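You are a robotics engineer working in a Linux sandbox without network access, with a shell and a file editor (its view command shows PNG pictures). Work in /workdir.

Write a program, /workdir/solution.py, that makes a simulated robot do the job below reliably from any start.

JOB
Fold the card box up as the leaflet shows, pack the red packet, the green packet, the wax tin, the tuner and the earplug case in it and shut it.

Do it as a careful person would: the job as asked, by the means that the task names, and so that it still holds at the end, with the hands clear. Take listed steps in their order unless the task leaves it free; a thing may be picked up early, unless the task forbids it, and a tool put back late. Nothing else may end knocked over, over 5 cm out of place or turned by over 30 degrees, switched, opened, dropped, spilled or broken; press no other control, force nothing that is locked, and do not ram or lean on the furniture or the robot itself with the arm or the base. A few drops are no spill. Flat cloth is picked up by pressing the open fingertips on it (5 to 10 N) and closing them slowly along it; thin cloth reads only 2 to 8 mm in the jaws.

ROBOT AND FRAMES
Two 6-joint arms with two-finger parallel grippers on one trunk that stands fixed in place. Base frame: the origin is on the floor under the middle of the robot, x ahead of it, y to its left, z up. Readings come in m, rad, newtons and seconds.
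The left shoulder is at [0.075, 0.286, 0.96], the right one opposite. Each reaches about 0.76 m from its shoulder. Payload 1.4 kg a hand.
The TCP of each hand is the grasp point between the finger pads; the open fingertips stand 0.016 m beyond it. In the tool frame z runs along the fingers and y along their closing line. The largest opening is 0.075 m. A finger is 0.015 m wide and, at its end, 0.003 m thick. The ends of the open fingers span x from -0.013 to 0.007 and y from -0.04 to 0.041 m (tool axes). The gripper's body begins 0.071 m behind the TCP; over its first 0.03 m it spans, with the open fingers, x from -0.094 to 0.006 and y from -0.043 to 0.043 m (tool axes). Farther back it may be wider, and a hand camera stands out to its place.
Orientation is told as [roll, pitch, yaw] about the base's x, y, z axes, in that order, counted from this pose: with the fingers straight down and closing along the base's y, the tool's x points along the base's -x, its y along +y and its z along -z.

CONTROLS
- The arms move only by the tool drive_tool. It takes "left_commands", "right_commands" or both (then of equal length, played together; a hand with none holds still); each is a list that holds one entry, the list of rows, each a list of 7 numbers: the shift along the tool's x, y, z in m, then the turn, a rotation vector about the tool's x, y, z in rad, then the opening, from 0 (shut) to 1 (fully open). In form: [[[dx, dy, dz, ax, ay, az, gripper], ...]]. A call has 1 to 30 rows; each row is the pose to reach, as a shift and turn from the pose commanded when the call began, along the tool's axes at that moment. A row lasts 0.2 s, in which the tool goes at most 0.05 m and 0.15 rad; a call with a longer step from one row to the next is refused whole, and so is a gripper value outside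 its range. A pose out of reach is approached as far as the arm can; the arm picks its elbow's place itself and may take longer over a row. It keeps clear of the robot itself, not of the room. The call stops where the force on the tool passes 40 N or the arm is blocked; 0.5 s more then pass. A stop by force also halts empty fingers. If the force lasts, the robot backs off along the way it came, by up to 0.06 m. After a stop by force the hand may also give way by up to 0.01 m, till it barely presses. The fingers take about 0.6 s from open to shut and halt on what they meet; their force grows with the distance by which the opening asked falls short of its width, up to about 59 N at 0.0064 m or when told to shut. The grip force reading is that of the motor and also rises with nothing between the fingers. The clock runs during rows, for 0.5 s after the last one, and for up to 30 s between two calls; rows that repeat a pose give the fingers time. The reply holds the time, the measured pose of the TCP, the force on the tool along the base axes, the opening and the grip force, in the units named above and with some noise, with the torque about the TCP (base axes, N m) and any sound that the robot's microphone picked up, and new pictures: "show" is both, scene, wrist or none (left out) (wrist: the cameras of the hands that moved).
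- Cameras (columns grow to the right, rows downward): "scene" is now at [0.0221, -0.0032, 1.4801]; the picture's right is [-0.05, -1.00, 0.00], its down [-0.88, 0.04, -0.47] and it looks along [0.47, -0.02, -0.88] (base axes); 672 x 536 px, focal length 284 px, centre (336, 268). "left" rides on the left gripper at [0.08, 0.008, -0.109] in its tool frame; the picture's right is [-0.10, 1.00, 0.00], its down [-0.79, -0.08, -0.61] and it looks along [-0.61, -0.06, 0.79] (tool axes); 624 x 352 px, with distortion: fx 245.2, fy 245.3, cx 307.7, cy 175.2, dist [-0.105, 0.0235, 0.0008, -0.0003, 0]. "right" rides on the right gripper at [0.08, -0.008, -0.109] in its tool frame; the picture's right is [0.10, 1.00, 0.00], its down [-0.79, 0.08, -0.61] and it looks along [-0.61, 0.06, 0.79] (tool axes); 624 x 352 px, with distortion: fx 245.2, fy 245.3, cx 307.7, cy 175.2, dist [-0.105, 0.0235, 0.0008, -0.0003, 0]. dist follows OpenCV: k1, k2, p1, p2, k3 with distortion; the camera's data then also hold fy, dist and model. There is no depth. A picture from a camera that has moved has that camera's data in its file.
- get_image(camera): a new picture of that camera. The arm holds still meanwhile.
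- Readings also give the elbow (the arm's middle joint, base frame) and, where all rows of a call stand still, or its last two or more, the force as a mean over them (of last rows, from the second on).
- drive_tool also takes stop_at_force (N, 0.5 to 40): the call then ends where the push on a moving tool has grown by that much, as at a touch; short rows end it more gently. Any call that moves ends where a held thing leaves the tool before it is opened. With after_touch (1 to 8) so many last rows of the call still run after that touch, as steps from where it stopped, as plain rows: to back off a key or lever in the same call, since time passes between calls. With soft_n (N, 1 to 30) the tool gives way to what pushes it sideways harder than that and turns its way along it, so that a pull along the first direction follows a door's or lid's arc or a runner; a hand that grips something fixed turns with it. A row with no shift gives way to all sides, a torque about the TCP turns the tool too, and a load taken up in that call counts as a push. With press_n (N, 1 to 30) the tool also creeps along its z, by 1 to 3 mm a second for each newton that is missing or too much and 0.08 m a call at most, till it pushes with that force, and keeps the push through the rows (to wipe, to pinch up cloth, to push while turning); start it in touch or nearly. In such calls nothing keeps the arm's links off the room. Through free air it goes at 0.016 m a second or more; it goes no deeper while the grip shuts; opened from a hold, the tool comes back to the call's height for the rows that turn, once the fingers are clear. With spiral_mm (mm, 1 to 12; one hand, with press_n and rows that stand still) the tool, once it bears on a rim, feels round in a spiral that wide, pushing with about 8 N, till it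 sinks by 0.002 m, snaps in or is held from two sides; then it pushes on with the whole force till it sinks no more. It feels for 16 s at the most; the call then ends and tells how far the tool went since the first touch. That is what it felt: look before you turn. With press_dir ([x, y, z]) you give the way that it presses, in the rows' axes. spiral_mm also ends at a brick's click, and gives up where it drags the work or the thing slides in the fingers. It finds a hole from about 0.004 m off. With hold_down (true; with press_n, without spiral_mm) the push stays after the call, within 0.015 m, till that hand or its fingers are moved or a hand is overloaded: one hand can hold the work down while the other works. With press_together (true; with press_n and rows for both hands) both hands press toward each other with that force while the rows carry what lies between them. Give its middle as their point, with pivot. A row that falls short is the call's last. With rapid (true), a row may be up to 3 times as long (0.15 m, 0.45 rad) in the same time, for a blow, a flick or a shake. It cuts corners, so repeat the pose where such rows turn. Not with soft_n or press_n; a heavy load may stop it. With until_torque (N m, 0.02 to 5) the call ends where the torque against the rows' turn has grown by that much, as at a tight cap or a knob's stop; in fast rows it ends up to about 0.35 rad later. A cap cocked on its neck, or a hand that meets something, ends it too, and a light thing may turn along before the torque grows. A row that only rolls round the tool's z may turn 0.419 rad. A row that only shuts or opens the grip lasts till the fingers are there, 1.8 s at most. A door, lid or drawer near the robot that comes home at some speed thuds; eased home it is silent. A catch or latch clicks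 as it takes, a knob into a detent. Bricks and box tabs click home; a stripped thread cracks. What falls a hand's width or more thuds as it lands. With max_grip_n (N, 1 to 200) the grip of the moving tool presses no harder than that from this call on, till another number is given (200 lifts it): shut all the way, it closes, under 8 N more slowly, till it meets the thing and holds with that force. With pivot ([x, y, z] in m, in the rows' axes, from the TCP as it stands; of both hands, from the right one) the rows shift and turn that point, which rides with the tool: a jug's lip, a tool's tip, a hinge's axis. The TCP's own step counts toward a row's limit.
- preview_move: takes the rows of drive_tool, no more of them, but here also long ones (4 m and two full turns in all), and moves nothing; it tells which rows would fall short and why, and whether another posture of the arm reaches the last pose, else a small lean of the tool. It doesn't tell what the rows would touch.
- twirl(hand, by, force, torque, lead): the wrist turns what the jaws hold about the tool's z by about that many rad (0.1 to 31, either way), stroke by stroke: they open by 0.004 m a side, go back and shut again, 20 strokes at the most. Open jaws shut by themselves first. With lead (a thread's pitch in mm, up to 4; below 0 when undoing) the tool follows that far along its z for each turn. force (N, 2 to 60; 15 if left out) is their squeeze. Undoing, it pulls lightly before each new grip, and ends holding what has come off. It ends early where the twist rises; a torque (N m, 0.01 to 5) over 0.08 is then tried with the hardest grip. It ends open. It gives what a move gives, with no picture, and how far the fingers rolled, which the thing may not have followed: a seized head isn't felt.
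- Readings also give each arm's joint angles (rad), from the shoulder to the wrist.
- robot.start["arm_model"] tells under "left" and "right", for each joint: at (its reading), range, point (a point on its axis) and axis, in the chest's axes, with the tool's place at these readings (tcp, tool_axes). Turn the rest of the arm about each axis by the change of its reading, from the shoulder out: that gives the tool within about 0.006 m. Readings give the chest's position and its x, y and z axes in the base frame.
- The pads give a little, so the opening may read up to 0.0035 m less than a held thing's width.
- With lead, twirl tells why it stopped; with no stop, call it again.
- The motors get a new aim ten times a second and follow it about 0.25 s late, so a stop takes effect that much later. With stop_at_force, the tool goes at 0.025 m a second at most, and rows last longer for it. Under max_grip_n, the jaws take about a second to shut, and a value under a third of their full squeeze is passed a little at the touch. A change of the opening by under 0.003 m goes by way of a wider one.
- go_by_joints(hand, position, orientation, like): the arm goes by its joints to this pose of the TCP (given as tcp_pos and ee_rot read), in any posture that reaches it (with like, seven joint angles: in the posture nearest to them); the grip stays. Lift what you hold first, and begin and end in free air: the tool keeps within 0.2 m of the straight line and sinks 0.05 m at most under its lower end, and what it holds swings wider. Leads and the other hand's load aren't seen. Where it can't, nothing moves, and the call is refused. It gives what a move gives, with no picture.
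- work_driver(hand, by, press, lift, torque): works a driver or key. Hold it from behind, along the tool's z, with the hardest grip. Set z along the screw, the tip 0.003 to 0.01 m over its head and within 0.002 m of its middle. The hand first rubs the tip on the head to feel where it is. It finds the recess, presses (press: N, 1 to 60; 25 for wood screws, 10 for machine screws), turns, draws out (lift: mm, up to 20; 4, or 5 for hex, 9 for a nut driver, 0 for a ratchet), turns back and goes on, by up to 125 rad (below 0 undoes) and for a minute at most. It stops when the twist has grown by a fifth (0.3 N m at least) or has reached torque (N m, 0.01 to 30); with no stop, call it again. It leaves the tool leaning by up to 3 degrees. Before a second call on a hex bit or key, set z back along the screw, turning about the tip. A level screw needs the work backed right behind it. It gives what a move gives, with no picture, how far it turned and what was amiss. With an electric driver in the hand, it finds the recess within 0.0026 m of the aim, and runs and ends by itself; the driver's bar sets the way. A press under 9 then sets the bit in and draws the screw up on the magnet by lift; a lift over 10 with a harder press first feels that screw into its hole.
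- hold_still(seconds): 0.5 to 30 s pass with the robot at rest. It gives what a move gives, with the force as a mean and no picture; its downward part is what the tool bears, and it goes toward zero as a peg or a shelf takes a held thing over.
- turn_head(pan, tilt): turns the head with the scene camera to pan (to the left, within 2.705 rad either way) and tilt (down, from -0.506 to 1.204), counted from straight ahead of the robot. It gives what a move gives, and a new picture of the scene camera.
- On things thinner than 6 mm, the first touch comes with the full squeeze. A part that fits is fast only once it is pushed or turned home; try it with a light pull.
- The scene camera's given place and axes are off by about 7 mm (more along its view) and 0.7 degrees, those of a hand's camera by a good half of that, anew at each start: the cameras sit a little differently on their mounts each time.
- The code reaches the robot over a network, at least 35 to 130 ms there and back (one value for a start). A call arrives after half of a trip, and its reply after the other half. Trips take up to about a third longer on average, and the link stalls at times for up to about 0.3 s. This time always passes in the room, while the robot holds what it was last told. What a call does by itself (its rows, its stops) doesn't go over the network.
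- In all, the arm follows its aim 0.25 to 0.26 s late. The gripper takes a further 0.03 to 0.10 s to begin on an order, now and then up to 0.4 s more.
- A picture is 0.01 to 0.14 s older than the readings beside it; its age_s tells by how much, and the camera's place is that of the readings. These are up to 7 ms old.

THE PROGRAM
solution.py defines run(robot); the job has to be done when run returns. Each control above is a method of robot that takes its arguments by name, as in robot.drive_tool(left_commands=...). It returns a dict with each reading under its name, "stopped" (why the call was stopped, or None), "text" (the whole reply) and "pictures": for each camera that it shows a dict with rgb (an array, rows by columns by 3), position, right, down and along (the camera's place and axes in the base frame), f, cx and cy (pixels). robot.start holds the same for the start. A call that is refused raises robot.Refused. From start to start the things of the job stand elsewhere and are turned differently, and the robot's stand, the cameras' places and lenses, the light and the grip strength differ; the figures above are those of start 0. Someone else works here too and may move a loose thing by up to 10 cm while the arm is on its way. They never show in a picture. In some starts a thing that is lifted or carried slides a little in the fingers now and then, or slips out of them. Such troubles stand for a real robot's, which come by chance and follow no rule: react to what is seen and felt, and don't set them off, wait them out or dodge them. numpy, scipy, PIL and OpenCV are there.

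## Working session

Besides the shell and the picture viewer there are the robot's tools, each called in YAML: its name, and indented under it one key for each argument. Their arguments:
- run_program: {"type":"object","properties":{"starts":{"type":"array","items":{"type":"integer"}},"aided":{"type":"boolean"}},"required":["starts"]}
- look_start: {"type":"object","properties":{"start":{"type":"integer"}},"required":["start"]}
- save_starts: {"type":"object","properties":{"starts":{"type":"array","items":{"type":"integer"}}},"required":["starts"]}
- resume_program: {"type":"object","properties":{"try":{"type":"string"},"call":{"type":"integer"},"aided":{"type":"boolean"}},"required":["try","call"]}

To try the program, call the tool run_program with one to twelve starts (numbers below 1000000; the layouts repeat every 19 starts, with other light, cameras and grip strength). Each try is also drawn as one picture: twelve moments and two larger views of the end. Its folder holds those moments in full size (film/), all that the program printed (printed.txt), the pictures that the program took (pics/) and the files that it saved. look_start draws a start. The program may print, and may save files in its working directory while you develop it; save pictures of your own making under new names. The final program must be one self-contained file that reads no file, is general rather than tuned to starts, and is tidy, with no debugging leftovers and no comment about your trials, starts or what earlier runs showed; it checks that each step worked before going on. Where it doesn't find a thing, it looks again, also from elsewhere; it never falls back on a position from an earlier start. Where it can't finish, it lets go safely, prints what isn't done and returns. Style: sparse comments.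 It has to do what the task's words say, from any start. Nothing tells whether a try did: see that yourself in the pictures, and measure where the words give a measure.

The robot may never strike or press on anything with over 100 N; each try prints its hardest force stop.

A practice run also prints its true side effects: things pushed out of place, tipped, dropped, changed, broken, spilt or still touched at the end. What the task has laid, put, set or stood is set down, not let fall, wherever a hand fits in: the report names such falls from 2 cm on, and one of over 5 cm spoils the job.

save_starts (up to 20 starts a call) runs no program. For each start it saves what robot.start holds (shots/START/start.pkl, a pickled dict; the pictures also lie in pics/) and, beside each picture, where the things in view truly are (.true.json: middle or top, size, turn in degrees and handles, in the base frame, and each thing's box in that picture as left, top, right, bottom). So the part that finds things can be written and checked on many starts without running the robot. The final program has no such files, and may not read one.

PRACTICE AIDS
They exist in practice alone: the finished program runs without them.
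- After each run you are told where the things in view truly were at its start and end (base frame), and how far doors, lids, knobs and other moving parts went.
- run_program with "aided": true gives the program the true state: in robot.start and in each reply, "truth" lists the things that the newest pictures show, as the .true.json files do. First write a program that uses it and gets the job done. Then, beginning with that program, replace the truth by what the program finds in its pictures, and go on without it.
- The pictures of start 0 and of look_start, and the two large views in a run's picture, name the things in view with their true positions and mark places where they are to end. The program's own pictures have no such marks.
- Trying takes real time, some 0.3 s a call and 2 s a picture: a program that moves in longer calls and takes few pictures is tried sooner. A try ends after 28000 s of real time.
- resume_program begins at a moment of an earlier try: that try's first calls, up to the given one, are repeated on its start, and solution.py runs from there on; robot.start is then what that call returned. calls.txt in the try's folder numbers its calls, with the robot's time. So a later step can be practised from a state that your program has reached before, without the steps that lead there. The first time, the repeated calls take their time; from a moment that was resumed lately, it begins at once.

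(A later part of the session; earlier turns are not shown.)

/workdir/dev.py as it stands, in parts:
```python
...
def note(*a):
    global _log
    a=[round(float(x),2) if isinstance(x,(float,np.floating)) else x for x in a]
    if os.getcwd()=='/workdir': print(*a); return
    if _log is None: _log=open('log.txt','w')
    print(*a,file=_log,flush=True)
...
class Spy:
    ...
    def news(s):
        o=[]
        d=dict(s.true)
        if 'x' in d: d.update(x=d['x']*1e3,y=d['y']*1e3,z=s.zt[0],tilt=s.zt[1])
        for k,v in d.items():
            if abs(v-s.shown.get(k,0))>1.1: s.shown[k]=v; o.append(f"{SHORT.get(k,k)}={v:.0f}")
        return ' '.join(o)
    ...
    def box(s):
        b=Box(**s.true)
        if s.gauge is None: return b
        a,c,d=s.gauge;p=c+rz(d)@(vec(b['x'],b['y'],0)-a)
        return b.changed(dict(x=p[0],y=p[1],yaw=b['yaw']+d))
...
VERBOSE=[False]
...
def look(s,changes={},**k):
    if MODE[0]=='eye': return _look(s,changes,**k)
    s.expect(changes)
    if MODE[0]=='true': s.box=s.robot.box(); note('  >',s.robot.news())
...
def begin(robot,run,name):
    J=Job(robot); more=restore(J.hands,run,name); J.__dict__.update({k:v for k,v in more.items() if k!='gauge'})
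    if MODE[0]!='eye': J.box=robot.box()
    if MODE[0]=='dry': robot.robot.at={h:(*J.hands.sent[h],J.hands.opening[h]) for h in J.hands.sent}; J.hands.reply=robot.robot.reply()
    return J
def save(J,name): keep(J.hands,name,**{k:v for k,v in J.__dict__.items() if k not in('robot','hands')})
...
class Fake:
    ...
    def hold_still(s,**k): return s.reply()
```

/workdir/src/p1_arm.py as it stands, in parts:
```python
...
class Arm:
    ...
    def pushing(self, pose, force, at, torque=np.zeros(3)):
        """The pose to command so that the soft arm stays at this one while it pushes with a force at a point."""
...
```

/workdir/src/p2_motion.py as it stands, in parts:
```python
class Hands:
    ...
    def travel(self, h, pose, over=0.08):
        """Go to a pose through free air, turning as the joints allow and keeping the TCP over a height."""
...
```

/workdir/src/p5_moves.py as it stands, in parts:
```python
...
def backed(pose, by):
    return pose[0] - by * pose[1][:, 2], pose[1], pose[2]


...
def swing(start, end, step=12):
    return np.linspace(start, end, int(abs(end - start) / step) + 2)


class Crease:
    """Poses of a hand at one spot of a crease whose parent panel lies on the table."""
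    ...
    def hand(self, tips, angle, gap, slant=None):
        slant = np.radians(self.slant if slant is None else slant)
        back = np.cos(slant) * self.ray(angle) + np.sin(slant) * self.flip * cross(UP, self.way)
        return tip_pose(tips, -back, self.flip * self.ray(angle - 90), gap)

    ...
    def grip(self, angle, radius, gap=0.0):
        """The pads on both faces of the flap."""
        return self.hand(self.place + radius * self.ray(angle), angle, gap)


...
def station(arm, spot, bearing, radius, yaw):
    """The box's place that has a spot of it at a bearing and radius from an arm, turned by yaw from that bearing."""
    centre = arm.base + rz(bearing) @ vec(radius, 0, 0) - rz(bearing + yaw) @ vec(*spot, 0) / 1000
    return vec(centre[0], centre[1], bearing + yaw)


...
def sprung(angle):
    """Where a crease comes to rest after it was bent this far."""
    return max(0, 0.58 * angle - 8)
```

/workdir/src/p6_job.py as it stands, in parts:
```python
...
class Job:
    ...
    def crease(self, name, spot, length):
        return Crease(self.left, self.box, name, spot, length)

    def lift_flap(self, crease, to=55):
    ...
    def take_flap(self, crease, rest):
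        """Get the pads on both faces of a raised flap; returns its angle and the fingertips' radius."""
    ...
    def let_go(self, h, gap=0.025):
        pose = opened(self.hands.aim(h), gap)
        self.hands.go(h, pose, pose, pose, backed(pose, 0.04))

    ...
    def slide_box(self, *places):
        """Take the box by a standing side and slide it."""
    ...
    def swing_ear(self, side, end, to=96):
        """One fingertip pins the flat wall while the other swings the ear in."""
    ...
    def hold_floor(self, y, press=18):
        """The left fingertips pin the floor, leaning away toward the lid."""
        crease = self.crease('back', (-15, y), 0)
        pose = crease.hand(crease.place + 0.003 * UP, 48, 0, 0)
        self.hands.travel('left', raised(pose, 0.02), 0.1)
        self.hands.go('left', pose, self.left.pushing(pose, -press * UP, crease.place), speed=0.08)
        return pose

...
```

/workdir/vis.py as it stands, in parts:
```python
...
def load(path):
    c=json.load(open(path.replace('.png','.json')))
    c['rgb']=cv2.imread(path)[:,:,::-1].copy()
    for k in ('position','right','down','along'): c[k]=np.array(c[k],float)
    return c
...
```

```bash
cd /workdir && cat src/p5_moves.py src/p6_job.py dev.py exp.py dry.py L.sh M.sh solution.py
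```

```text
def tool_axes(fingers, closing):
    return np.c_[cross(closing, fingers), closing, fingers]


def tip_pose(tips, fingers, closing, gap):
    return tips - FINGERTIP * fingers, tool_axes(fingers, closing), gap


def raised(pose, by):
    return pose[0] + by * UP, pose[1], pose[2]


def backed(pose, by):
    return pose[0] - by * pose[1][:, 2], pose[1], pose[2]


def opened(pose, gap):
    return pose[0], pose[1], gap


def swing(start, end, step=12):
    return np.linspace(start, end, int(abs(end - start) / step) + 2)


class Crease:
    """Poses of a hand at one spot of a crease whose parent panel lies on the table."""

    def __init__(self, arm, box, name, spot, length):
        p, R = box.frame()
        self.arm, self.length = arm, length
        self.place, self.way = p + R @ vec(*spot, 0) / 1000, R @ PANELS[name][2]
        self.flip = np.sign(cross(UP, self.way) @ (arm.base - self.place))
        self.slant = max(range(0, 31, 5), key=lambda slant: min(
            0.15, *(arm.margin(*self.hand(self.place + r * self.ray(a), a, 0, slant)[:2]) for a, r in ((36, 0.06), (150, 0.02)))))

    def ray(self, angle):
        return np.cos(np.radians(angle)) * self.way + np.sin(np.radians(angle)) * UP

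    def hand(self, tips, angle, gap, slant=None):
        slant = np.radians(self.slant if slant is None else slant)
        back = np.cos(slant) * self.ray(angle) + np.sin(slant) * self.flip * cross(UP, self.way)
        return tip_pose(tips, -back, self.flip * self.ray(angle - 90), gap)

    def pinch(self, angle, press, spare=0.0):
        """One fingertip presses just inside the crease, the other is at the flap's edge."""
        sink = 0.00015 * press * UP
        inner = self.place - (0.002 + spare) * self.way + CARD / 2 * UP - sink
        outer = self.place + (self.length + spare) * self.ray(angle) + CARD / 2 * self.ray(angle - 90) - 0.67 * sink
        tilt = np.degrees(np.arcsin(unit(outer - inner)[2]))
        return self.arm.pushing(self.hand((inner + outer) / 2, 90 + tilt, np.linalg.norm(outer - inner), 0), -press * UP, inner)

    def grip(self, angle, radius, gap=0.0):
        """The pads on both faces of the flap."""
        return self.hand(self.place + radius * self.ray(angle), angle, gap)


def carried(pose, box, places):
    """The poses of a hand that slides the box through places given as x, y and yaw."""
    p, R, gap = pose
    path, last = [], vec(box['x'], box['y'], box['yaw'])
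    for place in places:
        for x, y, yaw in np.linspace(last, place, len(swing(last[2], place[2])))[1:]:
            turn = rz(yaw - box['yaw'])
            path.append((vec(x, y, TABLE) + turn @ (p - box.at(0, 0, 0)), turn @ R, gap))
        last = place
    return path


def station(arm, spot, bearing, radius, yaw):
    """The box's place that has a spot of it at a bearing and radius from an arm, turned by yaw from that bearing."""
    centre = arm.base + rz(bearing) @ vec(radius, 0, 0) - rz(bearing + yaw) @ vec(*spot, 0) / 1000
    return vec(centre[0], centre[1], bearing + yaw)


def on_inner_wall(crease, front, top, inner, reach, off=0.0):
    total = front + top + inner
    return (crease.place + 0.045 * crease.ray(front) + 0.007 * crease.ray(front + top)
            + reach * crease.ray(total) + off * crease.ray(total - 90))


def sprung(angle):
    """Where a crease comes to rest after it was bent this far."""
    return max(0, 0.58 * angle - 8)


SETTING = 25


class Job:
    def __init__(self, robot):
        self.robot, self.hands = robot, Hands(robot)
        self.box = None

    @property
    def left(self):
        return self.hands.arms['left']

    @property
    def right(self):
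        return self.hands.arms['right']

    def expect(self, changes):
        self.box = self.box.changed(changes)

    def crease(self, name, spot, length):
        return Crease(self.left, self.box, name, spot, length)

    def lift_flap(self, crease, to=55):
        hands, above = self.hands, crease.pinch(0, 0, 0.005)
        hands.travel('left', raised(above, 0.008), 0.1)
        hands.settle('left', raised(above, 0.005))
        hands.go('left', crease.pinch(0, 4, 0.005), crease.pinch(0, 4), crease.pinch(0, 4), crease.pinch(0, 21), speed=0.04)
        hands.go('left', opened(crease.pinch(0, 21), 0.02), max_grip_n=12, wait=3)
        for angle in swing(10, to):
            hands.go('left', opened(crease.pinch(angle, min(21, 29 - angle / 4)), 0.02), turn=0.3)
            if hands.gap('left') < crease.length - 0.01:
                break
        note('lift', angle, hands.gap('left') * 1e3, hands.robot.news())
        hands.go('left', crease.pinch(angle - 5, 0, 0.007), raised(crease.pinch(angle / 2, 0, 0.007), 0.07))

    def take_flap(self, crease, rest):
        """Get the pads on both faces of a raised flap; returns its angle and the fingertips' radius."""
        hands, angle = self.hands, max(rest, 36)
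        edge = crease.place + crease.length * crease.ray(rest)
        overlap = min(crease.length - 0.014, 0.028, (edge[2] - TABLE - 0.008) / np.sin(np.radians(angle)))
        mouth = edge + crease.ray(angle + 90) * (0.008 if rest < 36 else 0)
        hands.travel('left', crease.hand(mouth + 0.02 * crease.ray(angle) + 0.03 * UP, max(angle, 50), 0.026))
        hands.go('left', crease.hand(mouth + 0.015 * crease.ray(angle), angle, 0.026),
                 crease.hand(mouth - overlap * crease.ray(angle), angle, 0.026), speed=0.08)
        hands.go('left', crease.grip(angle, crease.length - overlap), speed=0.02, max_grip_n=200, wait=3)
        note('took', crease.slant, overlap * 1e3, hands.gap('left') * 1e3, hands.robot.news())
        return angle, crease.length - overlap

    def let_go(self, h, gap=0.025):
        pose = opened(self.hands.aim(h), gap)
        self.hands.go(h, pose, pose, pose, backed(pose, 0.04))

    def fold_flap(self, name, spot, length, to=140):
        """Raise a flap and bend it so far over that it springs back to about upright."""
        for _ in range(6):
            crease = self.crease(name, spot, length)
            if length * np.sin(np.radians(self.box[name])) < 0.0085:
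                self.lift_flap(crease)
                self.look({name: 20})
                continue
            start, radius = self.take_flap(crease, self.box[name])
            deep = length - radius > 0.018
            angles = swing(start, to if deep else 85)
            self.hands.go('left', *[crease.grip(a, radius) for a in angles], wait=2)
            if deep:
                self.robot.hold_still(seconds=SETTING)
            note('bent', self.robot.news())
            self.hands.go('left', *[crease.grip(a, radius) for a in swing(angles[-1], sprung(angles[-1]) + (10 if deep else 2))])
            self.let_go('left')
            self.look({name: sprung(angles[-1])})
            if deep:
                return
        raise Trouble(f'the {name} does not stand up')

    def slide_box(self, *places):
        """Take the box by a standing side and slide it."""
        box, grips = self.box, []
        for name, s in (('left side', -1), ('right side', 1)):
            for flip in (1, -1) if box[name] > 55 else ():
                crease = self.crease(name, (91.5 * s, 15 * s * flip), 0.045)
                crease.flip = flip
                grips.append(crease.hand(crease.place + 0.02 * crease.ray(box[name]), box[name], 0, 0))
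        grip = max(grips, key=lambda g: min(self.left.margin(p, R) for p, R, _ in [g] + carried(g, box, places)))
        self.hands.travel('left', opened(backed(grip, 0.04), 0.03), 0.1)
        self.hands.go('left', opened(grip, 0.03), grip, max_grip_n=200, wait=3)
        self.hands.go('left', *carried(grip, box, places), speed=0.12, turn=0.5)
        self.let_go('left')
        self.look(dict(zip(('x', 'y', 'yaw'), places[-1])))

    def swing_ear(self, side, end, to=96):
        """One fingertip pins the flat wall while the other swings the ear in."""
        box, hands = self.box, self.hands
        pin = box.at(36 * side, 110 * end, 3)

        def compass(x, y, press):
            foot = pin - 0.0001 * press * UP
            span = box.at(x * side, y * end, 3) - pin
            span += 0.14 * np.linalg.norm(span) * UP
            closing = unit(span)
            pose = tip_pose(foot + span / 2, unit(closing * closing[2] - UP), -side * end * closing, np.linalg.norm(span))
            return self.left.pushing(pose, -press * UP, foot)
        arc = [(91.5 - 38 * np.sin(a), 68.5 + 38 * np.cos(a)) for a in np.radians(swing(0, to))]
        hands.travel('left', raised(compass(110, 105, 0), 0.01), 0.1)
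        hands.go('left', compass(110, 105, 16), *[compass(*at, 16) for at in arc], speed=0.05, turn=0.5, wait=2)
        self.robot.hold_still(seconds=SETTING)
        note('swung', hands.robot.news())
        hands.go('left', *[compass(*at, 16) for at in arc[:2:-1]], compass(*arc[3], 0), raised(compass(*arc[3], 0), 0.07), speed=0.1)
        self.look({f"{'right' if side > 0 else 'left'} {'back' if end > 0 else 'front'} ear": 55})

    def hold_floor(self, y, press=18):
        """The left fingertips pin the floor, leaning away toward the lid."""
        crease = self.crease('back', (-15, y), 0)
        pose = crease.hand(crease.place + 0.003 * UP, 48, 0, 0)
        self.hands.travel('left', raised(pose, 0.02), 0.1)
        self.hands.go('left', pose, self.left.pushing(pose, -press * UP, crease.place), speed=0.08)
        return pose

    def hold_side(self, side, press):
        """The left hand grips a side, sets it upright and holds the box down by it."""
        crease = self.crease('right side' if side > 0 else 'left side', (91.5 * side, 58), 0.045)
        start, upright = (crease.hand(crease.place + 0.024 * crease.ray(a), a, 0, 25 * side * crease.flip) for a in (80, 92))
        self.hands.travel('left', opened(backed(start, 0.04), 0.03), 0.1)
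        self.hands.go('left', opened(start, 0.03), start, max_grip_n=200, wait=3)
        self.hands.go('left', self.left.pushing(upright, -press * UP - crease.way, upright[0]), speed=0.08)
        return upright

    def roll_front(self):
        """One fingertip pushes the front wall up, then the other rolls the inner wall over and down."""
        hands, box = self.hands, self.box
        crease = Crease(self.right, box, 'front', (45, -71.5), 0.045)
        crease.flip = 1

        def raising(front, push):
            tip = crease.place + 0.038 * crease.ray(front) + 0.002 * crease.ray(front - 90)
            return self.right.pushing(crease.hand(tip + 0.035 * crease.ray(130), 40, 0.07, -5), push * crease.ray(front + 95), tip)

        def rolling(front, top, inner, reach, angle):
            tip, across, out = on_inner_wall(crease, front, top, inner, reach, 0.0015), crease.ray(angle - 90), crease.ray(front - 90)
            gap = (CARD / 2 - (tip - crease.place) @ out) / (across @ out)
            return crease.hand(tip + gap / 2 * across, angle, gap, -18)
        held = self.hold_floor(35)
        hands.travel('right', backed(raising(12, 0), 0.06), 0.1)
        hands.go('right', raising(12, 0), max_grip_n=30)
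        hands.go('right', *[raising(*k) for k in ((25, 2.5), (40, 5), (55, 6), (70, 7), (85, 8), (91, 9))], speed=0.06)
        inward = -crease.way

        def lean(pose, push, press):
            hands.go('right', self.right.pushing(pose, push * inward - press * UP, pose[0]), speed=0.06)
        lean(rolling(90, 0, 80, 0.03, 50), 8, 2)
        lean(rolling(90, 0, 88, 0.03, 55), 7, 14)
        hands.go('left', held)
        hands.go('left', self.hold_side(-1, 0))
        self.let_go('left')
        held = self.hold_side(1, 8)
        for k in ((90, 0, 116, 0.03, 76), (90, 5, 125, 0.03, 84), (90, 15, 130, 0.032, 90), (90, 45, 120, 0.034, 90)):
            lean(rolling(*k), 3, 4)
        return crease, held
"""dev harness: loads src/*.py into one namespace, with logging"""
import glob, pickle, os, time
import numpy as np
np.set_printoptions(suppress=True,precision=1,linewidth=250)
_log=None
def note(*a):
    global _log
    a=[round(float(x),2) if isinstance(x,(float,np.floating)) else x for x in a]
    if os.getcwd()=='/workdir': print(*a); return
    if _log is None: _log=open('log.txt','w')
    print(*a,file=_log,flush=True)
for f in sorted(glob.glob('/workdir/src/p*.py')): exec(compile(open(f).read(),f,'exec'))
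SHORT={'left wing':'lw','right wing':'rw','right front ear':'rfe','left front ear':'lfe','right back ear':'rbe','left back ear':'lbe','wall top':'top','inner wall':'inn','front wall':'fw','back wall':'bw','right side':'rs','left side':'ls','lid':'lid','lid flap':'flap','left lid wing':'lw','right lid wing':'rw'}
MINE={'wall top':'top','inner wall':'inner','front wall':'front','back wall':'back','lid flap':'flap','left lid wing':'left wing','right lid wing':'right wing'}
class Spy:
    """wraps the robot: counts calls, keeps replies and the truth"""
    def __init__(s,robot):
        s.robot=robot; s.start=robot.start; s.Refused=robot.Refused; s.n=0; s.hist=[]; s.true={}; s.shown={}; s.things={}; s.take(robot.start)
    def take(s,r):
        for t in r.get('truth',[]):
            s.things[t['name']]=t
            if t['name']=='card box': s.true.update(x=t['centre'][0],y=t['centre'][1],yaw=t['yaw']); s.zt=(t['centre'][2]*1e3-721.5,t['tilt'])
            elif 'now' in t: n=t['name'][9:]; s.true[MINE.get(n,n)]=t['now']
    def news(s):
        o=[]
        d=dict(s.true)
        if 'x' in d: d.update(x=d['x']*1e3,y=d['y']*1e3,z=s.zt[0],tilt=s.zt[1])
        for k,v in d.items():
            if abs(v-s.shown.get(k,0))>1.1: s.shown[k]=v; o.append(f"{SHORT.get(k,k)}={v:.0f}")
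        return ' '.join(o)
    gauge=None; zt=(0,0)
    def setgauge(s,box): s.gauge=(vec(s.true['x'],s.true['y'],0),vec(box['x'],box['y'],0),box['yaw']-s.true['yaw'])
    def box(s):
        b=Box(**s.true)
        if s.gauge is None: return b
        a,c,d=s.gauge;p=c+rz(d)@(vec(b['x'],b['y'],0)-a)
        return b.changed(dict(x=p[0],y=p[1],yaw=b['yaw']+d))
    def __getattr__(s,k):
        def f(**kw):
            r=getattr(s.robot,k)(**kw); s.n+=1; s.take(r); s.hist.append((s.n,dict(s.true),r)); return r
        return f
VERBOSE=[False]
_drive=Hands.drive
def drive(s,rows,options):
    try: return _drive(s,rows,options)
    finally:
        r=s.reply
        extra=[l[:90] for l in r['text'].split('\n') if l and not l.startswith(('left_','right_','t:','chest','head','left joints','right joints','stops so'))]
        if VERBOSE[0] or extra:
            b=s.robot.box() if 'x' in s.robot.true else Box(0,0,0); Y=rz(b['yaw']); o=[]
            f=lambda v,k: ','.join(f'{x:.{k}f}' for x in v)
            for h in rows:
                p,R=s.pose(h); o.append(f"{h[0]}({f((p+R[:,2]*FINGERTIP-b.at(0,0,0))@Y*1e3,1)}) e({f((p-s.aim(h)[0])@Y*1e3,0)}) F({f(r[h+'_wrist_force']@Y,0)}) g{s.gap(h)*1e3:.1f}/{s.squeeze(h):.0f}")
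            note(s.robot.n,*o,s.robot.news(),*extra)
Hands.drive=drive
def keep(hands,name,**more):
    d={k:v for k,v in hands.__dict__.items() if k not in('robot','reply')}
    more['gauge']=hands.robot.gauge; pickle.dump((d,more,hands.robot.true),open(name+'.pkl','wb')); note('KEEP',name,hands.robot.n)
def restore(hands,run,name):
    d,more,true=pickle.load(open(glob.glob(f'/workdir/runs/{run}*')[0]+f'/{name}.pkl','rb')); hands.__dict__.update(d); hands.robot.true={**true,**hands.robot.true}
    hands.robot.gauge=more.get('gauge')
    if hands.robot.gauge is None and 'x' in hands.robot.true: hands.robot.setgauge(more['box'])
    return more
MODE=['true']
_look=getattr(Job,'look',None)
def look(s,changes={},**k):
    if MODE[0]=='eye': return _look(s,changes,**k)
    s.expect(changes)
    if MODE[0]=='true': s.box=s.robot.box(); note('  >',s.robot.news())
Job.look=look
def begin(robot,run,name):
    J=Job(robot); more=restore(J.hands,run,name); J.__dict__.update({k:v for k,v in more.items() if k!='gauge'})
    if MODE[0]!='eye': J.box=robot.box()
    if MODE[0]=='dry': robot.robot.at={h:(*J.hands.sent[h],J.hands.opening[h]) for h in J.hands.sent}; J.hands.reply=robot.robot.reply()
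    return J
def save(J,name): keep(J.hands,name,**{k:v for k,v in J.__dict__.items() if k not in('robot','hands')})
def where():
    import traceback
    return [f'{f.name}:{f.lineno}' for f in traceback.extract_stack() if 'p6' in f.filename or 'p7' in f.filename or 'p8' in f.filename]
class Fake:
    class Refused(Exception): pass
    def __init__(s): s.at={h:(vec(.3,y,.9),DOWN,.075) for h,y in(('left',.4),('right',-.4))}; s.start=s.reply(); s.rows=0; s.arms={h:Arm(h) for h in s.at}
    def reply(s):
        r={'text':'','stopped':None}
        for h,(p,R,g) in s.at.items(): r.update({h+'_tcp_pos':p,h+'_ee_rot':Rotation.from_matrix(R@DOWN).as_euler('xyz'),h+'_finger_gap':g if abs(g-.02)>1e-6 else .05,h+'_gripper_force':0,h+'_wrist_force':np.zeros(3)})
        return r
    def drive_tool(s,**k):
        for h,(p,R,g) in list(s.at.items()):
            m=1
            for r in k.get(h+'_commands',[[]])[0]: s.at[h]=(p+R@r[:3],R@rotv(r[3:6]),r[6]*.075); s.rows+=1; m=min(m,s.arms[h].room(*s.at[h]) if s.at[h][0][2]>.72 else 1)
            if m<.004: print('ROOM',h,round(m,3),s.at[h][0]*1e3,where())
        a,b=(s.arms[h].spheres(*s.at[h]) for h in s.at); d=(np.linalg.norm(a[:,None,:3]-b[None,:,:3],axis=2)-a[:,None,3]-b[None,:,3]);w=np.unravel_index(d.argmin(),d.shape);d=d.min()
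        if d<.03: print('NEAR',round(d,3),*w,where())
        return s.reply()
    def hold_still(s,**k): return s.reply()
from dev import *
def main(robot):
    J=begin(robot,'056_start6','rolled');H=J.hands;h='right';A=J.right
    C=Crease(A,J.box,'front',(55,-71.5),.045);C.flip=1
    P=lambda z,sl,g=.006,a=90:C.hand(C.place+z*UP-.0035*C.way,a,g,sl)
    H.move({h:[P(.025,-18,.02)],'left':[J.held]});d=vec(.035,-.02,0)
    H.move({k:[(H.aim(k)[0]+d,*H.aim(k)[1:])] for k in H.arms},speed=.05); held=H.aim('left')
    J.look({'x':J.box['x']+.035,'y':J.box['y']-.02});C=Crease(A,J.box,'front',(58,-71.5),.045);C.flip=1
    H.go('left',J.left.pushing(held,-8*UP,held[0]))
    VERBOSE[0]=True
    for sl,F,g,w in ((-30,6,.004,25),(-30,6,.008,5),(-31,15,.008,3),(-31,20,.008,5),(-31,23,.008,10),(-31,23,.008,25),(-31,23,.008,25)):
        pose=P(.02,sl,g); H.go(h,A.pushing(pose,-F*UP-2*C.way,pose[0]+pose[1]@[-.09,0,-.07]),speed=.05,wait=w,max_grip_n=200)
    H.move({h:[pose],'left':[held]}); J.let_go('left'); J.let_go(h,.06); save(J,'end')
import dev,traceback
dev.MODE[0]='dry'; dev.Hands.picture=lambda s,n:None; dev.keep=lambda *a,**k:None
import exp
dev.note=exp.note=lambda *a:a[0]=='unreachable' and print(*a)
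r=dev.Fake()
try: exp.main(dev.Spy(r)); print('dry ok',r.rows*.2,'s')
except Exception as e: print('DRY ERR',[f'{f.name}:{f.lineno}' for f in traceback.extract_tb(e.__traceback__)][1:],repr(e))
for d in $(ls -d /workdir/runs/* | tail -${1:-1}); do echo "== $(basename $d)"; sed -E 's/  +/ /g; s/\[ /[/g' $d/log.txt; done
d=$(ls -d /workdir/runs/* | tail -1)
python3 /workdir/mont.py ${2:-3} ${3:-0.8} $(ls $d/pics/*.png | grep -v /000_ | tail -n ${1:-6})
import sys, pickle, traceback
sys.path.insert(0,'/workdir')
import dev, exp
def run(robot):
    spy=dev.Spy(robot)
    try: exp.main(spy)
    except Exception as e: dev.note('ERR',[f'{f.name}:{f.lineno}' for f in traceback.extract_tb(e.__traceback__)][1:],repr(e))
    finally: pickle.dump(spy.hist,open('hist.pkl','wb'))
```

```bash
cd /workdir && sh L.sh 3; python3 -c "
import json,glob
f=glob.glob('shots/6/**/*scene*.true.json',recursive=True)[0]
d=json.load(open(f))
for t in (d if isinstance(d,list) else d.get('things',d))[:6]: print(t)
"; ls view
```

```text
== 057_start6
 > x=380 y=136 yaw=-19 rs=92 front=90 rfe=90 top=21 ls=91 inner=132 lfe=90
4 r(42.3,-66.0,22.6) e(-11,15,32) F(-3,-2,17) g16.8/9 top=31 inner=130
5 r(40.8,-67.8,19.3) e(-7,37,61) F(-3,-4,27) g14.3/8 top=38 inner=128
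6 r(40.2,-70.6,13.8) e(-5,48,70) F(-3,-5,31) g13.1/9 top=42 inner=127
7 r(39.3,-73.8,14.6) e(-4,45,71) F(-4,-3,30) g8.2/30 top=58 inner=121
8 r(38.4,-75.7,11.6) e(-3,54,79) F(-4,-2,34) g8.2/30 
9 r(40.6,-69.3,24.2) e(0,0,0) F(1,-0,4) g8.2/30 stopped in row 1 (right hand): the arm was blocked; the commanded pose is now the measured
10 r(40.2,-68.9,24.1) e(0,0,0) F(1,1,5) g8.2/30 top=59 inner=120 stopped in row 14 (right hand): the arm was blocked; the commanded pose is now the measure
11 r(40.4,-69.7,24.1) e(0,0,0) F(-1,0,5) g8.2/30 stopped in row 13 (right hand): the arm was blocked; the commanded pose is now the measure
12 r(40.7,-69.6,24.0) e(0,0,0) F(-1,1,4) g8.3/30 top=61 inner=118 stopped in row 14 (right hand): the arm was blocked; the commanded pose is now the measure
13 r(43.1,-70.9,23.7) e(-13,-1,5) F(-4,-3,11) g8.2/30 l(92.5,54.9,28.4) e(4,3,3) F(-1,1,2) g2.3/51 
14 l(87.7,62.8,59.3) e(-2,-3,-2) F(3,0,-2) g25.1/0 y=139 yaw=-17
15 r(34.0,-84.7,34.2) e(-1,-8,-19) F(0,2,-3) g59.6/0 x=382 y=143 rs=83 front=54 rfe=82 top=34 inner=78 lfe=82
KEEP end 15
== 058_start6
 > x=379 y=136 yaw=-18 rs=92 front=90 rfe=90 top=23 ls=88 inner=132 lfe=90
4 r(42.4,-70.3,23.2) e(-10,6,25) F(-5,-2,12) g9.0/24 top=54 inner=124
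5 r(40.8,-71.4,19.4) e(-5,34,59) F(-5,-2,28) g8.2/22 top=58 inner=121
6 r(40.7,-69.8,19.4) e(-5,36,59) F(-4,-3,26) g12.1/2 top=60 inner=114
7 r(40.5,-70.2,18.6) e(-4,43,67) F(-4,-4,29) g12.0/2 top=69 inner=105
8 r(40.7,-70.0,18.5) e(-4,43,67) F(-4,-4,29) g12.1/2 
9 r(40.9,-69.8,18.3) e(-4,43,67) F(-4,-6,30) g12.0/24 top=71 inner=102
10 r(41.2,-69.2,18.9) e(-3,44,67) F(-4,-3,30) g14.0/8 front=89 top=76 inner=93
11 r(41.3,-69.0,19.0) e(-3,44,67) F(-4,-6,29) g12.2/38 front=91 top=70 inner=101
12 r(44.0,-70.3,25.8) e(-12,-1,5) F(-2,2,5) g9.0/22 l(91.6,55.6,28.3) e(4,4,3) F(-3,-0,2) g2.3/51 x=381 inner=110
13 l(85.6,61.0,54.8) e(-2,-3,-7) F(4,0,-2) g25.1/0 y=140 z=2
14 r(32.0,-74.3,50.0) e(0,-2,-6) F(1,2,-2) g59.8/0 x=383 y=138 yaw=-16 rs=84 front=54 top=41 ls=84 inner=72
KEEP end 14
== 059_start6
 > x=379 y=136 yaw=-18 rs=92 front=90 rfe=90 top=23 ls=88 inner=132 lfe=90
4 r(42.8,-70.5,23.9) e(-11,2,19) F(-5,-0,12) g8.3/30 top=57 inner=122
5 r(43.3,-70.0,24.3) e(-10,2,19) F(-5,-3,12) g9.5/12 top=56
6 r(42.0,-70.8,21.4) e(-7,22,45) F(-4,-5,21) g8.9/10 top=58 inner=120
7 r(41.3,-71.1,20.0) e(-5,34,59) F(-4,-5,26) g8.8/10 top=60 inner=119
8 r(41.0,-71.3,19.0) e(-4,42,67) F(-5,-3,29) g8.9/11 
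9 r(41.2,-71.1,19.0) e(-3,42,67) F(-4,-3,30) g8.9/10 top=62 inner=117
10 r(41.3,-70.9,19.0) e(-3,42,67) F(-4,-3,30) g8.9/11 
11 r(44.0,-69.8,25.3) e(-12,-1,4) F(-2,-4,7) g8.9/10 l(92.7,56.3,28.3) e(4,3,3) F(1,2,1) g2.3/51 
12 l(87.9,64.1,56.0) e(-1,-1,-6) F(-1,-1,-2) g25.2/0 x=381 y=139
13 r(31.6,-70.9,53.0) e(1,3,-3) F(1,3,-1) g59.8/0 x=384 yaw=-16 rs=84 front=54 top=35 ls=84 inner=79
KEEP end 13
{'name': 'card box', 'centre': [0.347, 0.179, 0.721], 'size': [0.183, 0.143, 0.003], 'yaw': -74.0, 'tilt': 0, 'foot_top_z': [0.72, 0.723], 'box': [222, 258, 304, 326]}
{'name': 'red packet', 'centre': [0.553, -0.138, 0.734], 'size': [0.056, 0.04, 0.018], 'yaw': -120.0, 'tilt': 0, 'foot_top_z': [0.725, 0.743], 'box': [369, 212, 394, 233]}
{'name': 'card box inside', 'top': [0.349, 0.179, 0.723], 'size': [0.156, 0.106], 'yaw': -74.0}
{'name': 'green packet', 'centre': [0.509, -0.216, 0.734], 'size': [0.05, 0.034, 0.018], 'yaw': -120.0, 'tilt': 0, 'foot_top_z': [0.725, 0.743], 'box': [399, 226, 418, 246]}
{'name': 'wax tin', 'centre': [0.494, -0.102, 0.734], 'size': [0.044, 0.044, 0.018], 'yaw': -120.0, 'tilt': 0, 'foot_top_z': [0.725, 0.743], 'box': [362, 232, 378, 249]}
{'name': 'tuner', 'centre': [0.449, -0.18, 0.734], 'size': [0.048, 0.03, 0.018], 'yaw': -120.0, 'tilt': 0, 'foot_top_z': [0.725, 0.743], 'box': [390, 246, 410, 263]}
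blank.png
m.png
m1.png
m2.png
```

View /workdir/start0/pics/000_scene.png

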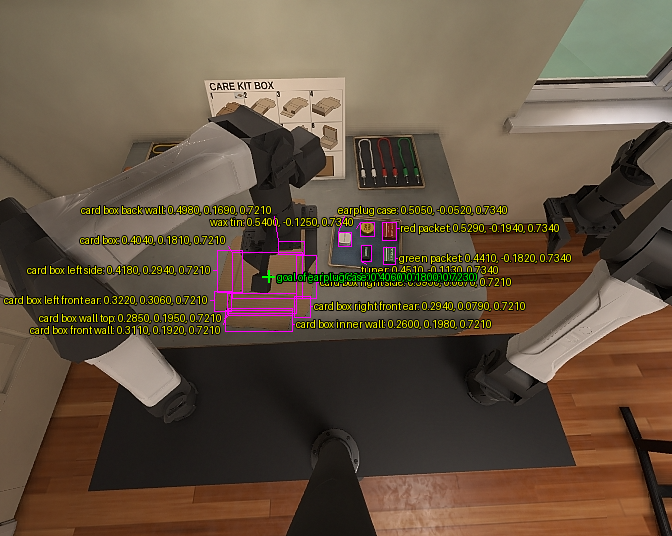

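```bash
cd /workdir && for r in 040 045 046 054 056; do d=$(ls -d runs/${r}_*); echo == $d; sed -E 's/  +/ /g' $d/log.txt | cut -c1-170 | head -32; done; ls runs/045_start6
```

```text
== runs/040_start6
 > x=347 y=183 yaw=11 rs=77 ls=77
swung rfe=127
 > x=350 y=186 rfe=66
swung x=348 top=1 ls=67 lfe=141
 > lfe=74
 > x=358 y=395 yaw=1
KEEP ears 15
lift 50.0 45.1 top=28 inner=25
 > y=397 top=10 inner=6
took 0 9.99 1.9 y=400 top=17 inner=16
curl y=404 back=3 front=12 top=55 inner=27 z=4 tilt=3
curl y=400 back=2 front=2 top=27 inner=12 z=2
 > back=-0 front=1 top=25 z=0 tilt=0
took 0 28.0 2.1 
curl y=409 rs=78 back=4 front=11 rfe=84 top=105 inner=25 lfe=84 z=10 tilt=7
curl y=403 back=2 front=2 rfe=66 top=55 inner=12 lfe=74 z=6 tilt=4
 > back=-0 front=1 top=54 z=0 tilt=0
 > x=353 y=156 yaw=11
KEEP curled 44
== runs/045_start6
lift 55.0 40.8 x=348 y=178 yaw=-74 ls=53
 > ls=22
took 5 18.12 2.2 y=176 ls=34
bent x=350 ls=138 lbe=-6 lfe=-5
 > ls=82 lbe=-1 lfe=-1
 > x=360 y=255 yaw=-111
lift 55.0 41.1 rs=54
 > rs=23
took 0 19.22 2.1 y=257 rs=35
bent y=255 rs=138 rbe=-6 rfe=-6
 > rs=83 rbe=-1 rfe=-1
 > x=353 y=172 yaw=9
KEEP sides 45
swung rs=81 rfe=122
 > x=355 y=175 rfe=72
swung x=353 ls=76 lfe=130
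 > lfe=77
 > x=358 y=397 yaw=1
lift 55.0 39.5 top=6 inner=48
 > top=-1 inner=20
took 0 13.67 2.4 y=400 top=4 inner=30
bent y=402 top=11 inner=71
 > top=1 inner=35
took 0 28.0 2.1 x=360 y=404
bent x=357 y=400 rfe=76 top=9 inner=138
 > rfe=72 top=-0 inner=83
 > x=353 y=158 yaw=10
KEEP curled 89
90 l(-14.7,34.3,25.4) e(0,-1,1) F(-1,0,2) g0.0/38 
91 l(-14.9,39.0,1.7) e(5,-27,34) F(-1,1,21) g0.0/38 
92 r(-25.0,-130.1,59.8) e(-1,-1,3) F(1,1,1) g30.1/0 
93 r(-20.9,-124.9,21.6) e(-4,-1,4) F(-3,-1,2) g2.2/51 
== runs/046_start6
 > x=358 y=398 rs=80 rfe=72 ls=76 inner=82 lfe=77
lift 55.0 48.4 rs=75 front=53 rfe=77 top=5 inner=97
 > y=400 front=22 rfe=72 top=1 inner=83
 > x=331 y=159
KEEP curled 19
20 l(-12.2,35.2,25.8) e(3,0,1) F(-1,-0,3) g0.0/39 
21 l(-13.9,38.2,2.0) e(2,-25,34) F(0,-2,16) g0.0/39 
22 r(-24.1,-128.5,77.3) e(1,-1,2) F(1,-1,1) g74.9/0 
23 r(-16.8,-87.3,36.4) e(-2,-2,3) F(-2,-3,2) g74.9/0 
24 r(-16.7,-81.6,38.0) e(-2,-5,-2) F(-0,-2,-4) g74.9/0 
25 r(-16.7,-75.4,39.6) e(-3,-10,-9) F(-2,-4,0) g74.9/0 front=30
26 r(-16.7,-66.2,45.1) e(-4,-14,-15) F(-0,-3,-2) g74.9/0 front=41
27 r(-16.2,-60.0,45.0) e(-4,-23,-21) F(-1,-6,0) g74.9/0 front=47
28 r(-15.9,-59.3,38.7) e(-5,-30,-30) F(-4,-9,2) g66.5/2 rs=74
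29 r(-15.9,-63.8,32.5) e(-5,-37,-36) F(-0,-8,-1) g47.1/3 front=51 rfe=74
30 r(-16.0,-61.9,29.8) e(-6,-44,-39) F(0,-8,0) g42.2/14 front=57 rfe=77 top=-1 inner=90 lfe=79
31 r(-14.7,-59.9,28.9) e(-6,-48,-38) F(-2,-10,0) g41.5/50 front=65 rfe=80 top=-4 inner=93 lfe=82
32 r(-15.2,-56.2,28.4) e(-6,-46,-30) F(-1,-9,0) g41.3/49 front=73 rfe=85 lfe=84 z=2
33 r(-14.7,-53.4,26.3) e(-5,-39,-21) F(0,-8,-1) g41.3/50 front=79 rfe=94 lfe=86
34 r(-13.9,-53.4,22.7) e(-4,-29,-11) F(1,-5,0) g41.3/48 y=161 front=84 rfe=100 lfe=91 z=-0
35 r(-13.7,-53.9,22.4) e(-3,-15,-1) F(3,1,1) g41.3/49 
KEEP rolled 35
== runs/054_start6
 > x=340 y=155 yaw=-20 rs=66 front=22 rfe=72 ls=76 inner=83 lfe=77
KEEP R 4
9 r(47.4,-60.5,64.6) e(3,-37,-48) F(2,-7,-4) g70.1/2 front=66 rfe=78 inner=81 lfe=82
10 r(47.5,-77.6,59.2) e(0,0,0) F(0,-0,-1) g69.6/0 x=344 y=170 rs=68 back=2 front=40 rfe=72 inner=78 lfe=78 z=4 tilt=3 stopped in row 1 (right hand): the arm was blocked; 
11 l(-14.3,20.8,0.5) e(-4,-25,40) F(2,2,18) g0.0/36 back=0 front=47 z=-0 tilt=0
12 r(44.9,-85.8,58.9) e(1,6,7) F(-0,2,0) g69.6/0 front=41
13 r(45.0,-35.5,119.1) e(1,3,4) F(0,-1,0) g69.5/0 front=35 top=1 ls=75 inner=83
14 r(42.1,-26.9,123.5) e(0,5,12) F(-0,-4,1) g69.5/0 
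15 r(41.8,-23.9,127.7) e(0,3,7) F(-1,-0,1) g69.5/0 
16 r(40.4,-18.8,133.8) e(-0,3,5) F(1,-1,-1) g69.5/0 
17 r(39.8,-14.1,142.0) e(-0,2,5) F(0,-1,2) g69.5/0 
18 r(38.0,-9.3,150.1) e(-1,2,4) F(0,-0,-2) g69.5/0 
19 r(42.0,-71.4,76.3) e(-2,20,23) F(-1,-1,5) g69.4/0 front=11 inner=96
== runs/056_start6
20 r(37.1,-60.5,27.9) e(0,0,0) F(-1,-1,1) g25.8/2 x=340 y=160 yaw=-20 rs=91 front=90 rfe=90 top=10 ls=91 inner=134 lfe=90 stopped in row 1 (right hand): the held thing le
KEEP rolled 22
23 r(37.2,-66.2,22.8) e(3,24,37) F(-3,-1,12) g14.9/11 top=33 inner=130
24 r(38.6,-68.0,24.1) e(-7,12,24) F(-4,-2,7) g13.0/12 top=40 inner=128
 heel [-83.9 -65. 63.7]
25 r(37.5,-68.4,23.5) e(-6,16,30) F(-1,-5,14) g12.9/10 top=42 inner=126
 heel [-86.4 -65.1 58.8]
26 r(34.5,-68.7,22.9) e(-7,29,49) F(-0,-4,23) g12.5/5 top=47 inner=123
 heel [-89.7 -64.9 57.1]
27 r(34.6,-68.7,22.8) e(0,0,0) F(-1,-4,23) g12.4/4 right hand out of reach, approached as far as the arm can: row 1 (row 1: the arm would mee
ERR ['main:9', 'go:81', 'move:51', 'drive:45', 'drive:77'] Trouble('a move fell short')
calls.txt
curled.pkl
film
film.png
hist.pkl
log.txt
printed.txt
sides.pkl
solution.py
```

```bash
cd /workdir && cat > exp.py <<'EOF'
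from dev import *
def curl(J,to=152):
    H=J.hands
    for _ in range(5):
        C=J.crease('top',(-22,-116.5),.0495); rest=J.box['front']+J.box['top']+.86*J.box['inner']
        if .0495*np.sin(np.radians(rest))<.0085: J.lift_flap(C); J.look({'top':20}); continue
        start,r=J.take_flap(C,rest); deep=.0495-r>.018
        an=swing(start,to if deep else 85)
        H.go('left',*[C.grip(a,r) for a in an],wait=2)
        if deep: J.robot.hold_still(seconds=25)
        note('bent',J.robot.news())
        H.go('left',*[C.grip(a,r) for a in swing(an[-1],sprung(an[-1])+(6 if deep else 2))]); J.let_go('left'); J.look({'top':sprung(an[-1])})
        if deep: return
def main(robot):
    J=begin(robot,'045_start6','sides');H=J.hands
    J.swing_ear(1,-1,112);J.swing_ear(-1,-1,110)
    J.slide_box(station(J.left,(-22,-116.5),0,.28,0))
    curl(J); save(J,'curled')
    J.lift_flap(J.crease('front',(-18,-71.5),.0465)); J.look({'front':22})
    J.slide_box((.36,.155,-20)); save(J,'R')
EOF
python3 dry.py
```

```text
dry ok 70.4 s
```

resume_program:
  try: "045_start6"
  call: 89
  aided: true

```text
start 6: the program ran to its end; ended at 413 s after 51 calls; force stops 1, the hardest at 40 N; side effects: none; picture: runs/060_start6/film.png
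truly, at the start (base frame, m): card box middle [0.347, 0.179, 0.721], turned -74.0 degrees; red packet middle [0.553, -0.138, 0.734], turned -120.0 degrees; card box inside top [0.349, 0.179, 0.723], turned -74.0 degrees; green packet middle [0.509, -0.216, 0.734], turned -120.0 degrees; wax tin middle [0.494, -0.102, 0.734], turned -120.0 degrees; tuner middle [0.449, -0.18, 0.734], turned -120.0 degrees; earplug case middle [0.412, -0.108, 0.734], turned -120.0 degrees; card box right side middle [0.379, 0.069, 0.721], turned to 0.0 degrees (shut 90.0, open 0.0); card box back wall middle [0.438, 0.205, 0.721], turned to -0.0 degrees (shut 90.0, open 0.0); card box right back ear middle [0.469, 0.095, 0.721], turned to 0.0 degrees (shut 90.0, open 0.0); card box front wall middle [0.257, 0.152, 0.721], turned to -0.0 degrees (shut 90.0, open 0.0); card box right front ear middle [0.286, 0.042, 0.721], turned to -0.0 degrees (shut 90.0, open 0.0); card box wall top middle [0.232, 0.145, 0.721], turned to -0.0 degrees (shut 90.0, open 0.0); card box left side middle [0.316, 0.288, 0.721], turned to 0.0 degrees (shut 90.0, open 0.0); card box inner wall middle [0.207, 0.138, 0.721], turned to 0.0 degrees (shut 90.0, open 0.0); card box lid middle [0.523, 0.229, 0.721], turned to 0.0 degrees (shut 90.0, open 0.0)
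truly, at the end (base frame, m): card box middle [0.355, 0.155, 0.721], turned -20.0 degrees; red packet middle [0.553, -0.138, 0.734], turned -120.0 degrees; card box inside top [0.356, 0.157, 0.723], turned -20.0 degrees; green packet middle [0.509, -0.216, 0.734], turned -120.0 degrees; wax tin middle [0.494, -0.102, 0.734], turned -120.0 degrees; tuner middle [0.449, -0.18, 0.734], turned -120.0 degrees; earplug case middle [0.412, -0.108, 0.734], turned -120.0 degrees; card box right side middle [0.446, 0.123, 0.744], turned to 76.9 degrees (shut 90.0, open 0.0); card box right front ear middle [0.395, 0.057, 0.749], turned to 68.7 degrees (shut 90.0, open 0.0); card box right back ear middle [0.478, 0.211, 0.743], turned to -0.8 degrees (shut 90.0, open 0.0); card box front wall middle [0.324, 0.066, 0.722], turned to 1.1 degrees (shut 90.0, open 0.0); card box wall top middle [0.315, 0.042, 0.723], turned to 9.8 degrees (shut 90.0, open 0.0); card box inner wall middle [0.307, 0.021, 0.734], turned to 18.2 degrees (shut 90.0, open 0.0); card box back wall middle [0.387, 0.244, 0.721], turned to 0.0 degrees (shut 90.0, open 0.0); card box left front ear middle [0.264, 0.109, 0.75], turned to 77.2 degrees (shut 90.0, open 0.0); card box left side middle [0.264, 0.188, 0.743], turned to 75.0 degrees (shut 90.0, open 0.0)
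truly, parts that move: card box right side turns from 90 (shut) to 0 (open) degrees: 0 at the start, 0 to 138.5 on the way, 76.9 at the end; card box back wall turns from 90 (shut) to 0 (open) degrees: -0 at the start, -0.6 to 0.4 on the way, 0 at the end; card box right back ear turns from 90 (shut) to 0 (open) degrees: 0 at the start, -5.9 to 0.5 on the way, -0.8 at the end; card box front wall turns from 90 (shut) to 0 (open) degrees: -0 at the start, -5.1 to 4.6 on the way, 1.1 at the end; card box right front ear turns from 90 (shut) to 0 (open) degrees: -0 at the start, -5.7 to 116.7 on the way, 68.7 at the end; card box wall top turns from 90 (shut) to 0 (open) degrees: -0 at the start, -0 to 31.7 on the way, 9.8 at the end; card box left side turns from 90 (shut) to 0 (open) degrees: 0 at the start, 0 to 138.3 on the way, 75 at the end; card box inner wall turns from 90 (shut) to 0 (open) degrees: 0 at the start, -1.1 to 123.3 on the way, 18.2 at the end
```

```bash
cd /workdir && sh L.sh
```

```text
== 060_start6
swung x=355 y=172 yaw=10 rs=80 rfe=117 ls=81
 > y=175 rfe=69
swung ls=75 lfe=131
 > x=353 lfe=78
 > x=358 y=397 yaw=1
lift 55.0 44.0 top=28 inner=30
 > x=355 y=401 top=8 inner=9
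took 0 11.95 1.9 x=357 front=2 top=15 inner=17
bent y=405 front=5 top=32 inner=48
 > front=1 top=14 inner=22
took 0 28.0 2.1 
bent x=361 y=411 front=2 rfe=79 top=27 inner=123 lfe=79
 > front=0 rfe=69 top=14 inner=72 lfe=77
KEEP curled 38
lift 10.0 25.1 x=363 y=454 yaw=-1 front=-4 top=4 inner=6 z=2
 > y=457 front=-1 top=10 inner=18 z=0
49 l(102.2,-16.3,42.4) e(0,0,0) F(0,0,0) g2.6/4 x=361 rs=78 front=1 stopped in row 2 (left hand): the force on the tool passed its limit at 40 N (the readings
 > x=355 y=155 yaw=-20
KEEP R 51
```

```bash
cd /workdir && cat > exp.py <<'EOF'
from dev import *
def curl(J):
    H=J.hands;A=J.right
    C=Crease(A,J.box,'top',(35,-116.5),.0495);C.flip=1
    def P(a,push,r=.03):
        tip=C.place+r*C.ray(a)+.002*C.ray(a-90)
        return A.pushing(C.hand(tip+.01*C.ray(130),40,.02,-5),push*C.ray(a+95),tip)
    held=J.hold_floor(-80,20)
    H.travel('right',backed(P(8,0,.055),.05),.1)
    H.go('right',P(8,0,.055),max_grip_n=30)
    VERBOSE[0]=True
    H.go('right',P(12,1,.04),*[P(*k) for k in ((25,3),(40,6),(55,7),(70,7),(85,7),(100,7),(115,7),(130,7))],speed=.05,wait=2)
    J.robot.hold_still(seconds=10);note(J.robot.news())
    H.go('right',P(100,2),P(70,0),backed(P(60,0),.04));H.go('left',held,backed(held,.06))
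    VERBOSE[0]=False
    J.look({'top':70})
def main(robot):
    J=begin(robot,'045_start6','sides');H=J.hands
    J.swing_ear(1,-1,112);J.swing_ear(-1,-1,110)
    J.slide_box((.36,.16,-25))
    J.lift_flap(J.crease('top',(-22,-116.5),.0495));J.look({'top':8,'inner':8}); save(J,'lifted')
    curl(J); save(J,'curled')
EOF
python3 dry.py
```

```text
ROOM left 0.001 [275.1   7.9 746.2] ['lift_flap:27']
ROOM left 0.001 [275.1   7.9 743.2] ['lift_flap:28']
ROOM left -0.002 [264.9  12.1 701.3] ['lift_flap:29']
ROOM right -0.014 [287.5 -51.  796.7] []
ROOM right -0.019 [306.1 -17.7 764.3] []
ROOM right -0.008 [326.7  55.6 776.2] []
dry ok 57.0 s
```

```bash
cd /workdir && sed -i 's/(.36,.16,-25)/(.38,.17,-20)/' exp.py && python3 dry.py
```

```text
dry ok 57.800000000000004 s
```

resume_program:
  try: "045_start6"
  call: 89
  aided: true

```text
start 6: the program ran to its end; ended at 361 s after 32 calls; force stops 0; side effects: none; picture: runs/061_start6/film.png
truly, at the start (base frame, m): card box middle [0.347, 0.179, 0.721], turned -74.0 degrees; red packet middle [0.553, -0.138, 0.734], turned -120.0 degrees; card box inside top [0.349, 0.179, 0.723], turned -74.0 degrees; green packet middle [0.509, -0.216, 0.734], turned -120.0 degrees; wax tin middle [0.494, -0.102, 0.734], turned -120.0 degrees; tuner middle [0.449, -0.18, 0.734], turned -120.0 degrees; earplug case middle [0.412, -0.108, 0.734], turned -120.0 degrees; card box right side middle [0.379, 0.069, 0.721], turned to 0.0 degrees (shut 90.0, open 0.0); card box back wall middle [0.438, 0.205, 0.721], turned to -0.0 degrees (shut 90.0, open 0.0); card box right back ear middle [0.469, 0.095, 0.721], turned to 0.0 degrees (shut 90.0, open 0.0); card box front wall middle [0.257,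 0.152, 0.721], turned to -0.0 degrees (shut 90.0, open 0.0); card box right front ear middle [0.286, 0.042, 0.721], turned to -0.0 degrees (shut 90.0, open 0.0); card box wall top middle [0.232, 0.145, 0.721], turned to -0.0 degrees (shut 90.0, open 0.0); card box left side middle [0.316, 0.288, 0.721], turned to 0.0 degrees (shut 90.0, open 0.0); card box inner wall middle [0.207, 0.138, 0.721], turned to 0.0 degrees (shut 90.0, open 0.0); card box lid middle [0.523, 0.229, 0.721], turned to 0.0 degrees (shut 90.0, open 0.0)
truly, at the end (base frame, m): card box middle [0.371, 0.168, 0.722], turned -6.0 degrees; red packet middle [0.545, -0.143, 0.734], turned -113.0 degrees; card box inside top [0.371, 0.17, 0.723], turned -6.0 degrees; green packet middle [0.51, -0.225, 0.734], turned -113.0 degrees; wax tin middle [0.482, -0.114, 0.734], turned -113.0 degrees; tuner middle [0.446, -0.196, 0.734], turned -114.0 degrees; earplug case middle [0.401, -0.127, 0.734], turned -114.0 degrees; card box inner wall middle [0.355, 0.024, 0.727], turned to 0.9 degrees (shut 90.0, open 0.0); card box left front ear middle [0.293, 0.102, 0.75], turned to 77.2 degrees (shut 90.0, open 0.0); card box front wall middle [0.361, 0.074, 0.722], turned to 0.3 degrees (shut 90.0, open 0.0); card box wall top middle [0.358, 0.049, 0.722], turned to 8.9 degrees (shut 90.0, open 0.0); card box right front ear middle [0.431, 0.082, 0.748], turned to 68.6 degrees (shut 90.0, open 0.0); card box left side middle [0.275, 0.179, 0.743], turned to 75.1 degrees (shut 90.0, open 0.0); card box right side middle [0.466, 0.157, 0.744], turned to 80.2 degrees (shut 90.0, open 0.0); card box back wall middle [0.382, 0.262, 0.722], turned to -0.2 degrees (shut 90.0, open 0.0); card box left back ear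 middle [0.285, 0.272, 0.743], turned to -0.8 degrees (shut 90.0, open 0.0)
truly, parts that move: card box right side turns from 90 (shut) to 0 (open) degrees: 0 at the start, 0 to 82.6 on the way, 80.2 at the end; card box back wall turns from 90 (shut) to 0 (open) degrees: -0 at the start, -0.7 to 0.1 on the way, -0.2 at the end; card box right back ear turns from 90 (shut) to 0 (open) degrees: 0 at the start, -0.9 to 0 on the way, -0.9 at the end; card box front wall turns from 90 (shut) to 0 (open) degrees: -0 at the start, -0.2 to 0.5 on the way, 0.3 at the end; card box right front ear turns from 90 (shut) to 0 (open) degrees: -0 at the start, -1 to 116.7 on the way, 68.6 at the end; card box wall top turns from 90 (shut) to 0 (open) degrees: -0 at the start, -0 to 20.5 on the way, 8.9 at the end; card box left side turns from 90 (shut) to 0 (open) degrees: 0 at the start, 0 to 81.5 on the way, 75.1 at the end; card box inner wall turns from 90 (shut) to 0 (open) degrees: 0 at the start, -2.3 to 14.6 on the way, 0.9 at the end
```

```bash
cd /workdir && sh L.sh
```

```text
== 061_start6
swung x=355 y=172 yaw=10 rs=80 rfe=117 ls=81
 > y=175 rfe=69
swung ls=75 lfe=131
 > x=353 lfe=78
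 > x=383 y=157 yaw=-18
lift 43.75 25.5 top=7
 > 
KEEP lifted 23
29 r(33.4,-158.5,10.9) e(18,-48,-11) F(-6,-18,16) g20.3/2 x=373 y=173 yaw=-6 top=5 inner=-2

31 r(7.8,-175.1,54.7) e(-2,-1,-5) F(1,2,-2) g19.8/0 top=9 inner=1
32 l(-12.7,-45.4,45.9) e(-3,-1,-3) F(-2,0,-1) g0.0/28 x=371 y=168
 > 
KEEP curled 32
```

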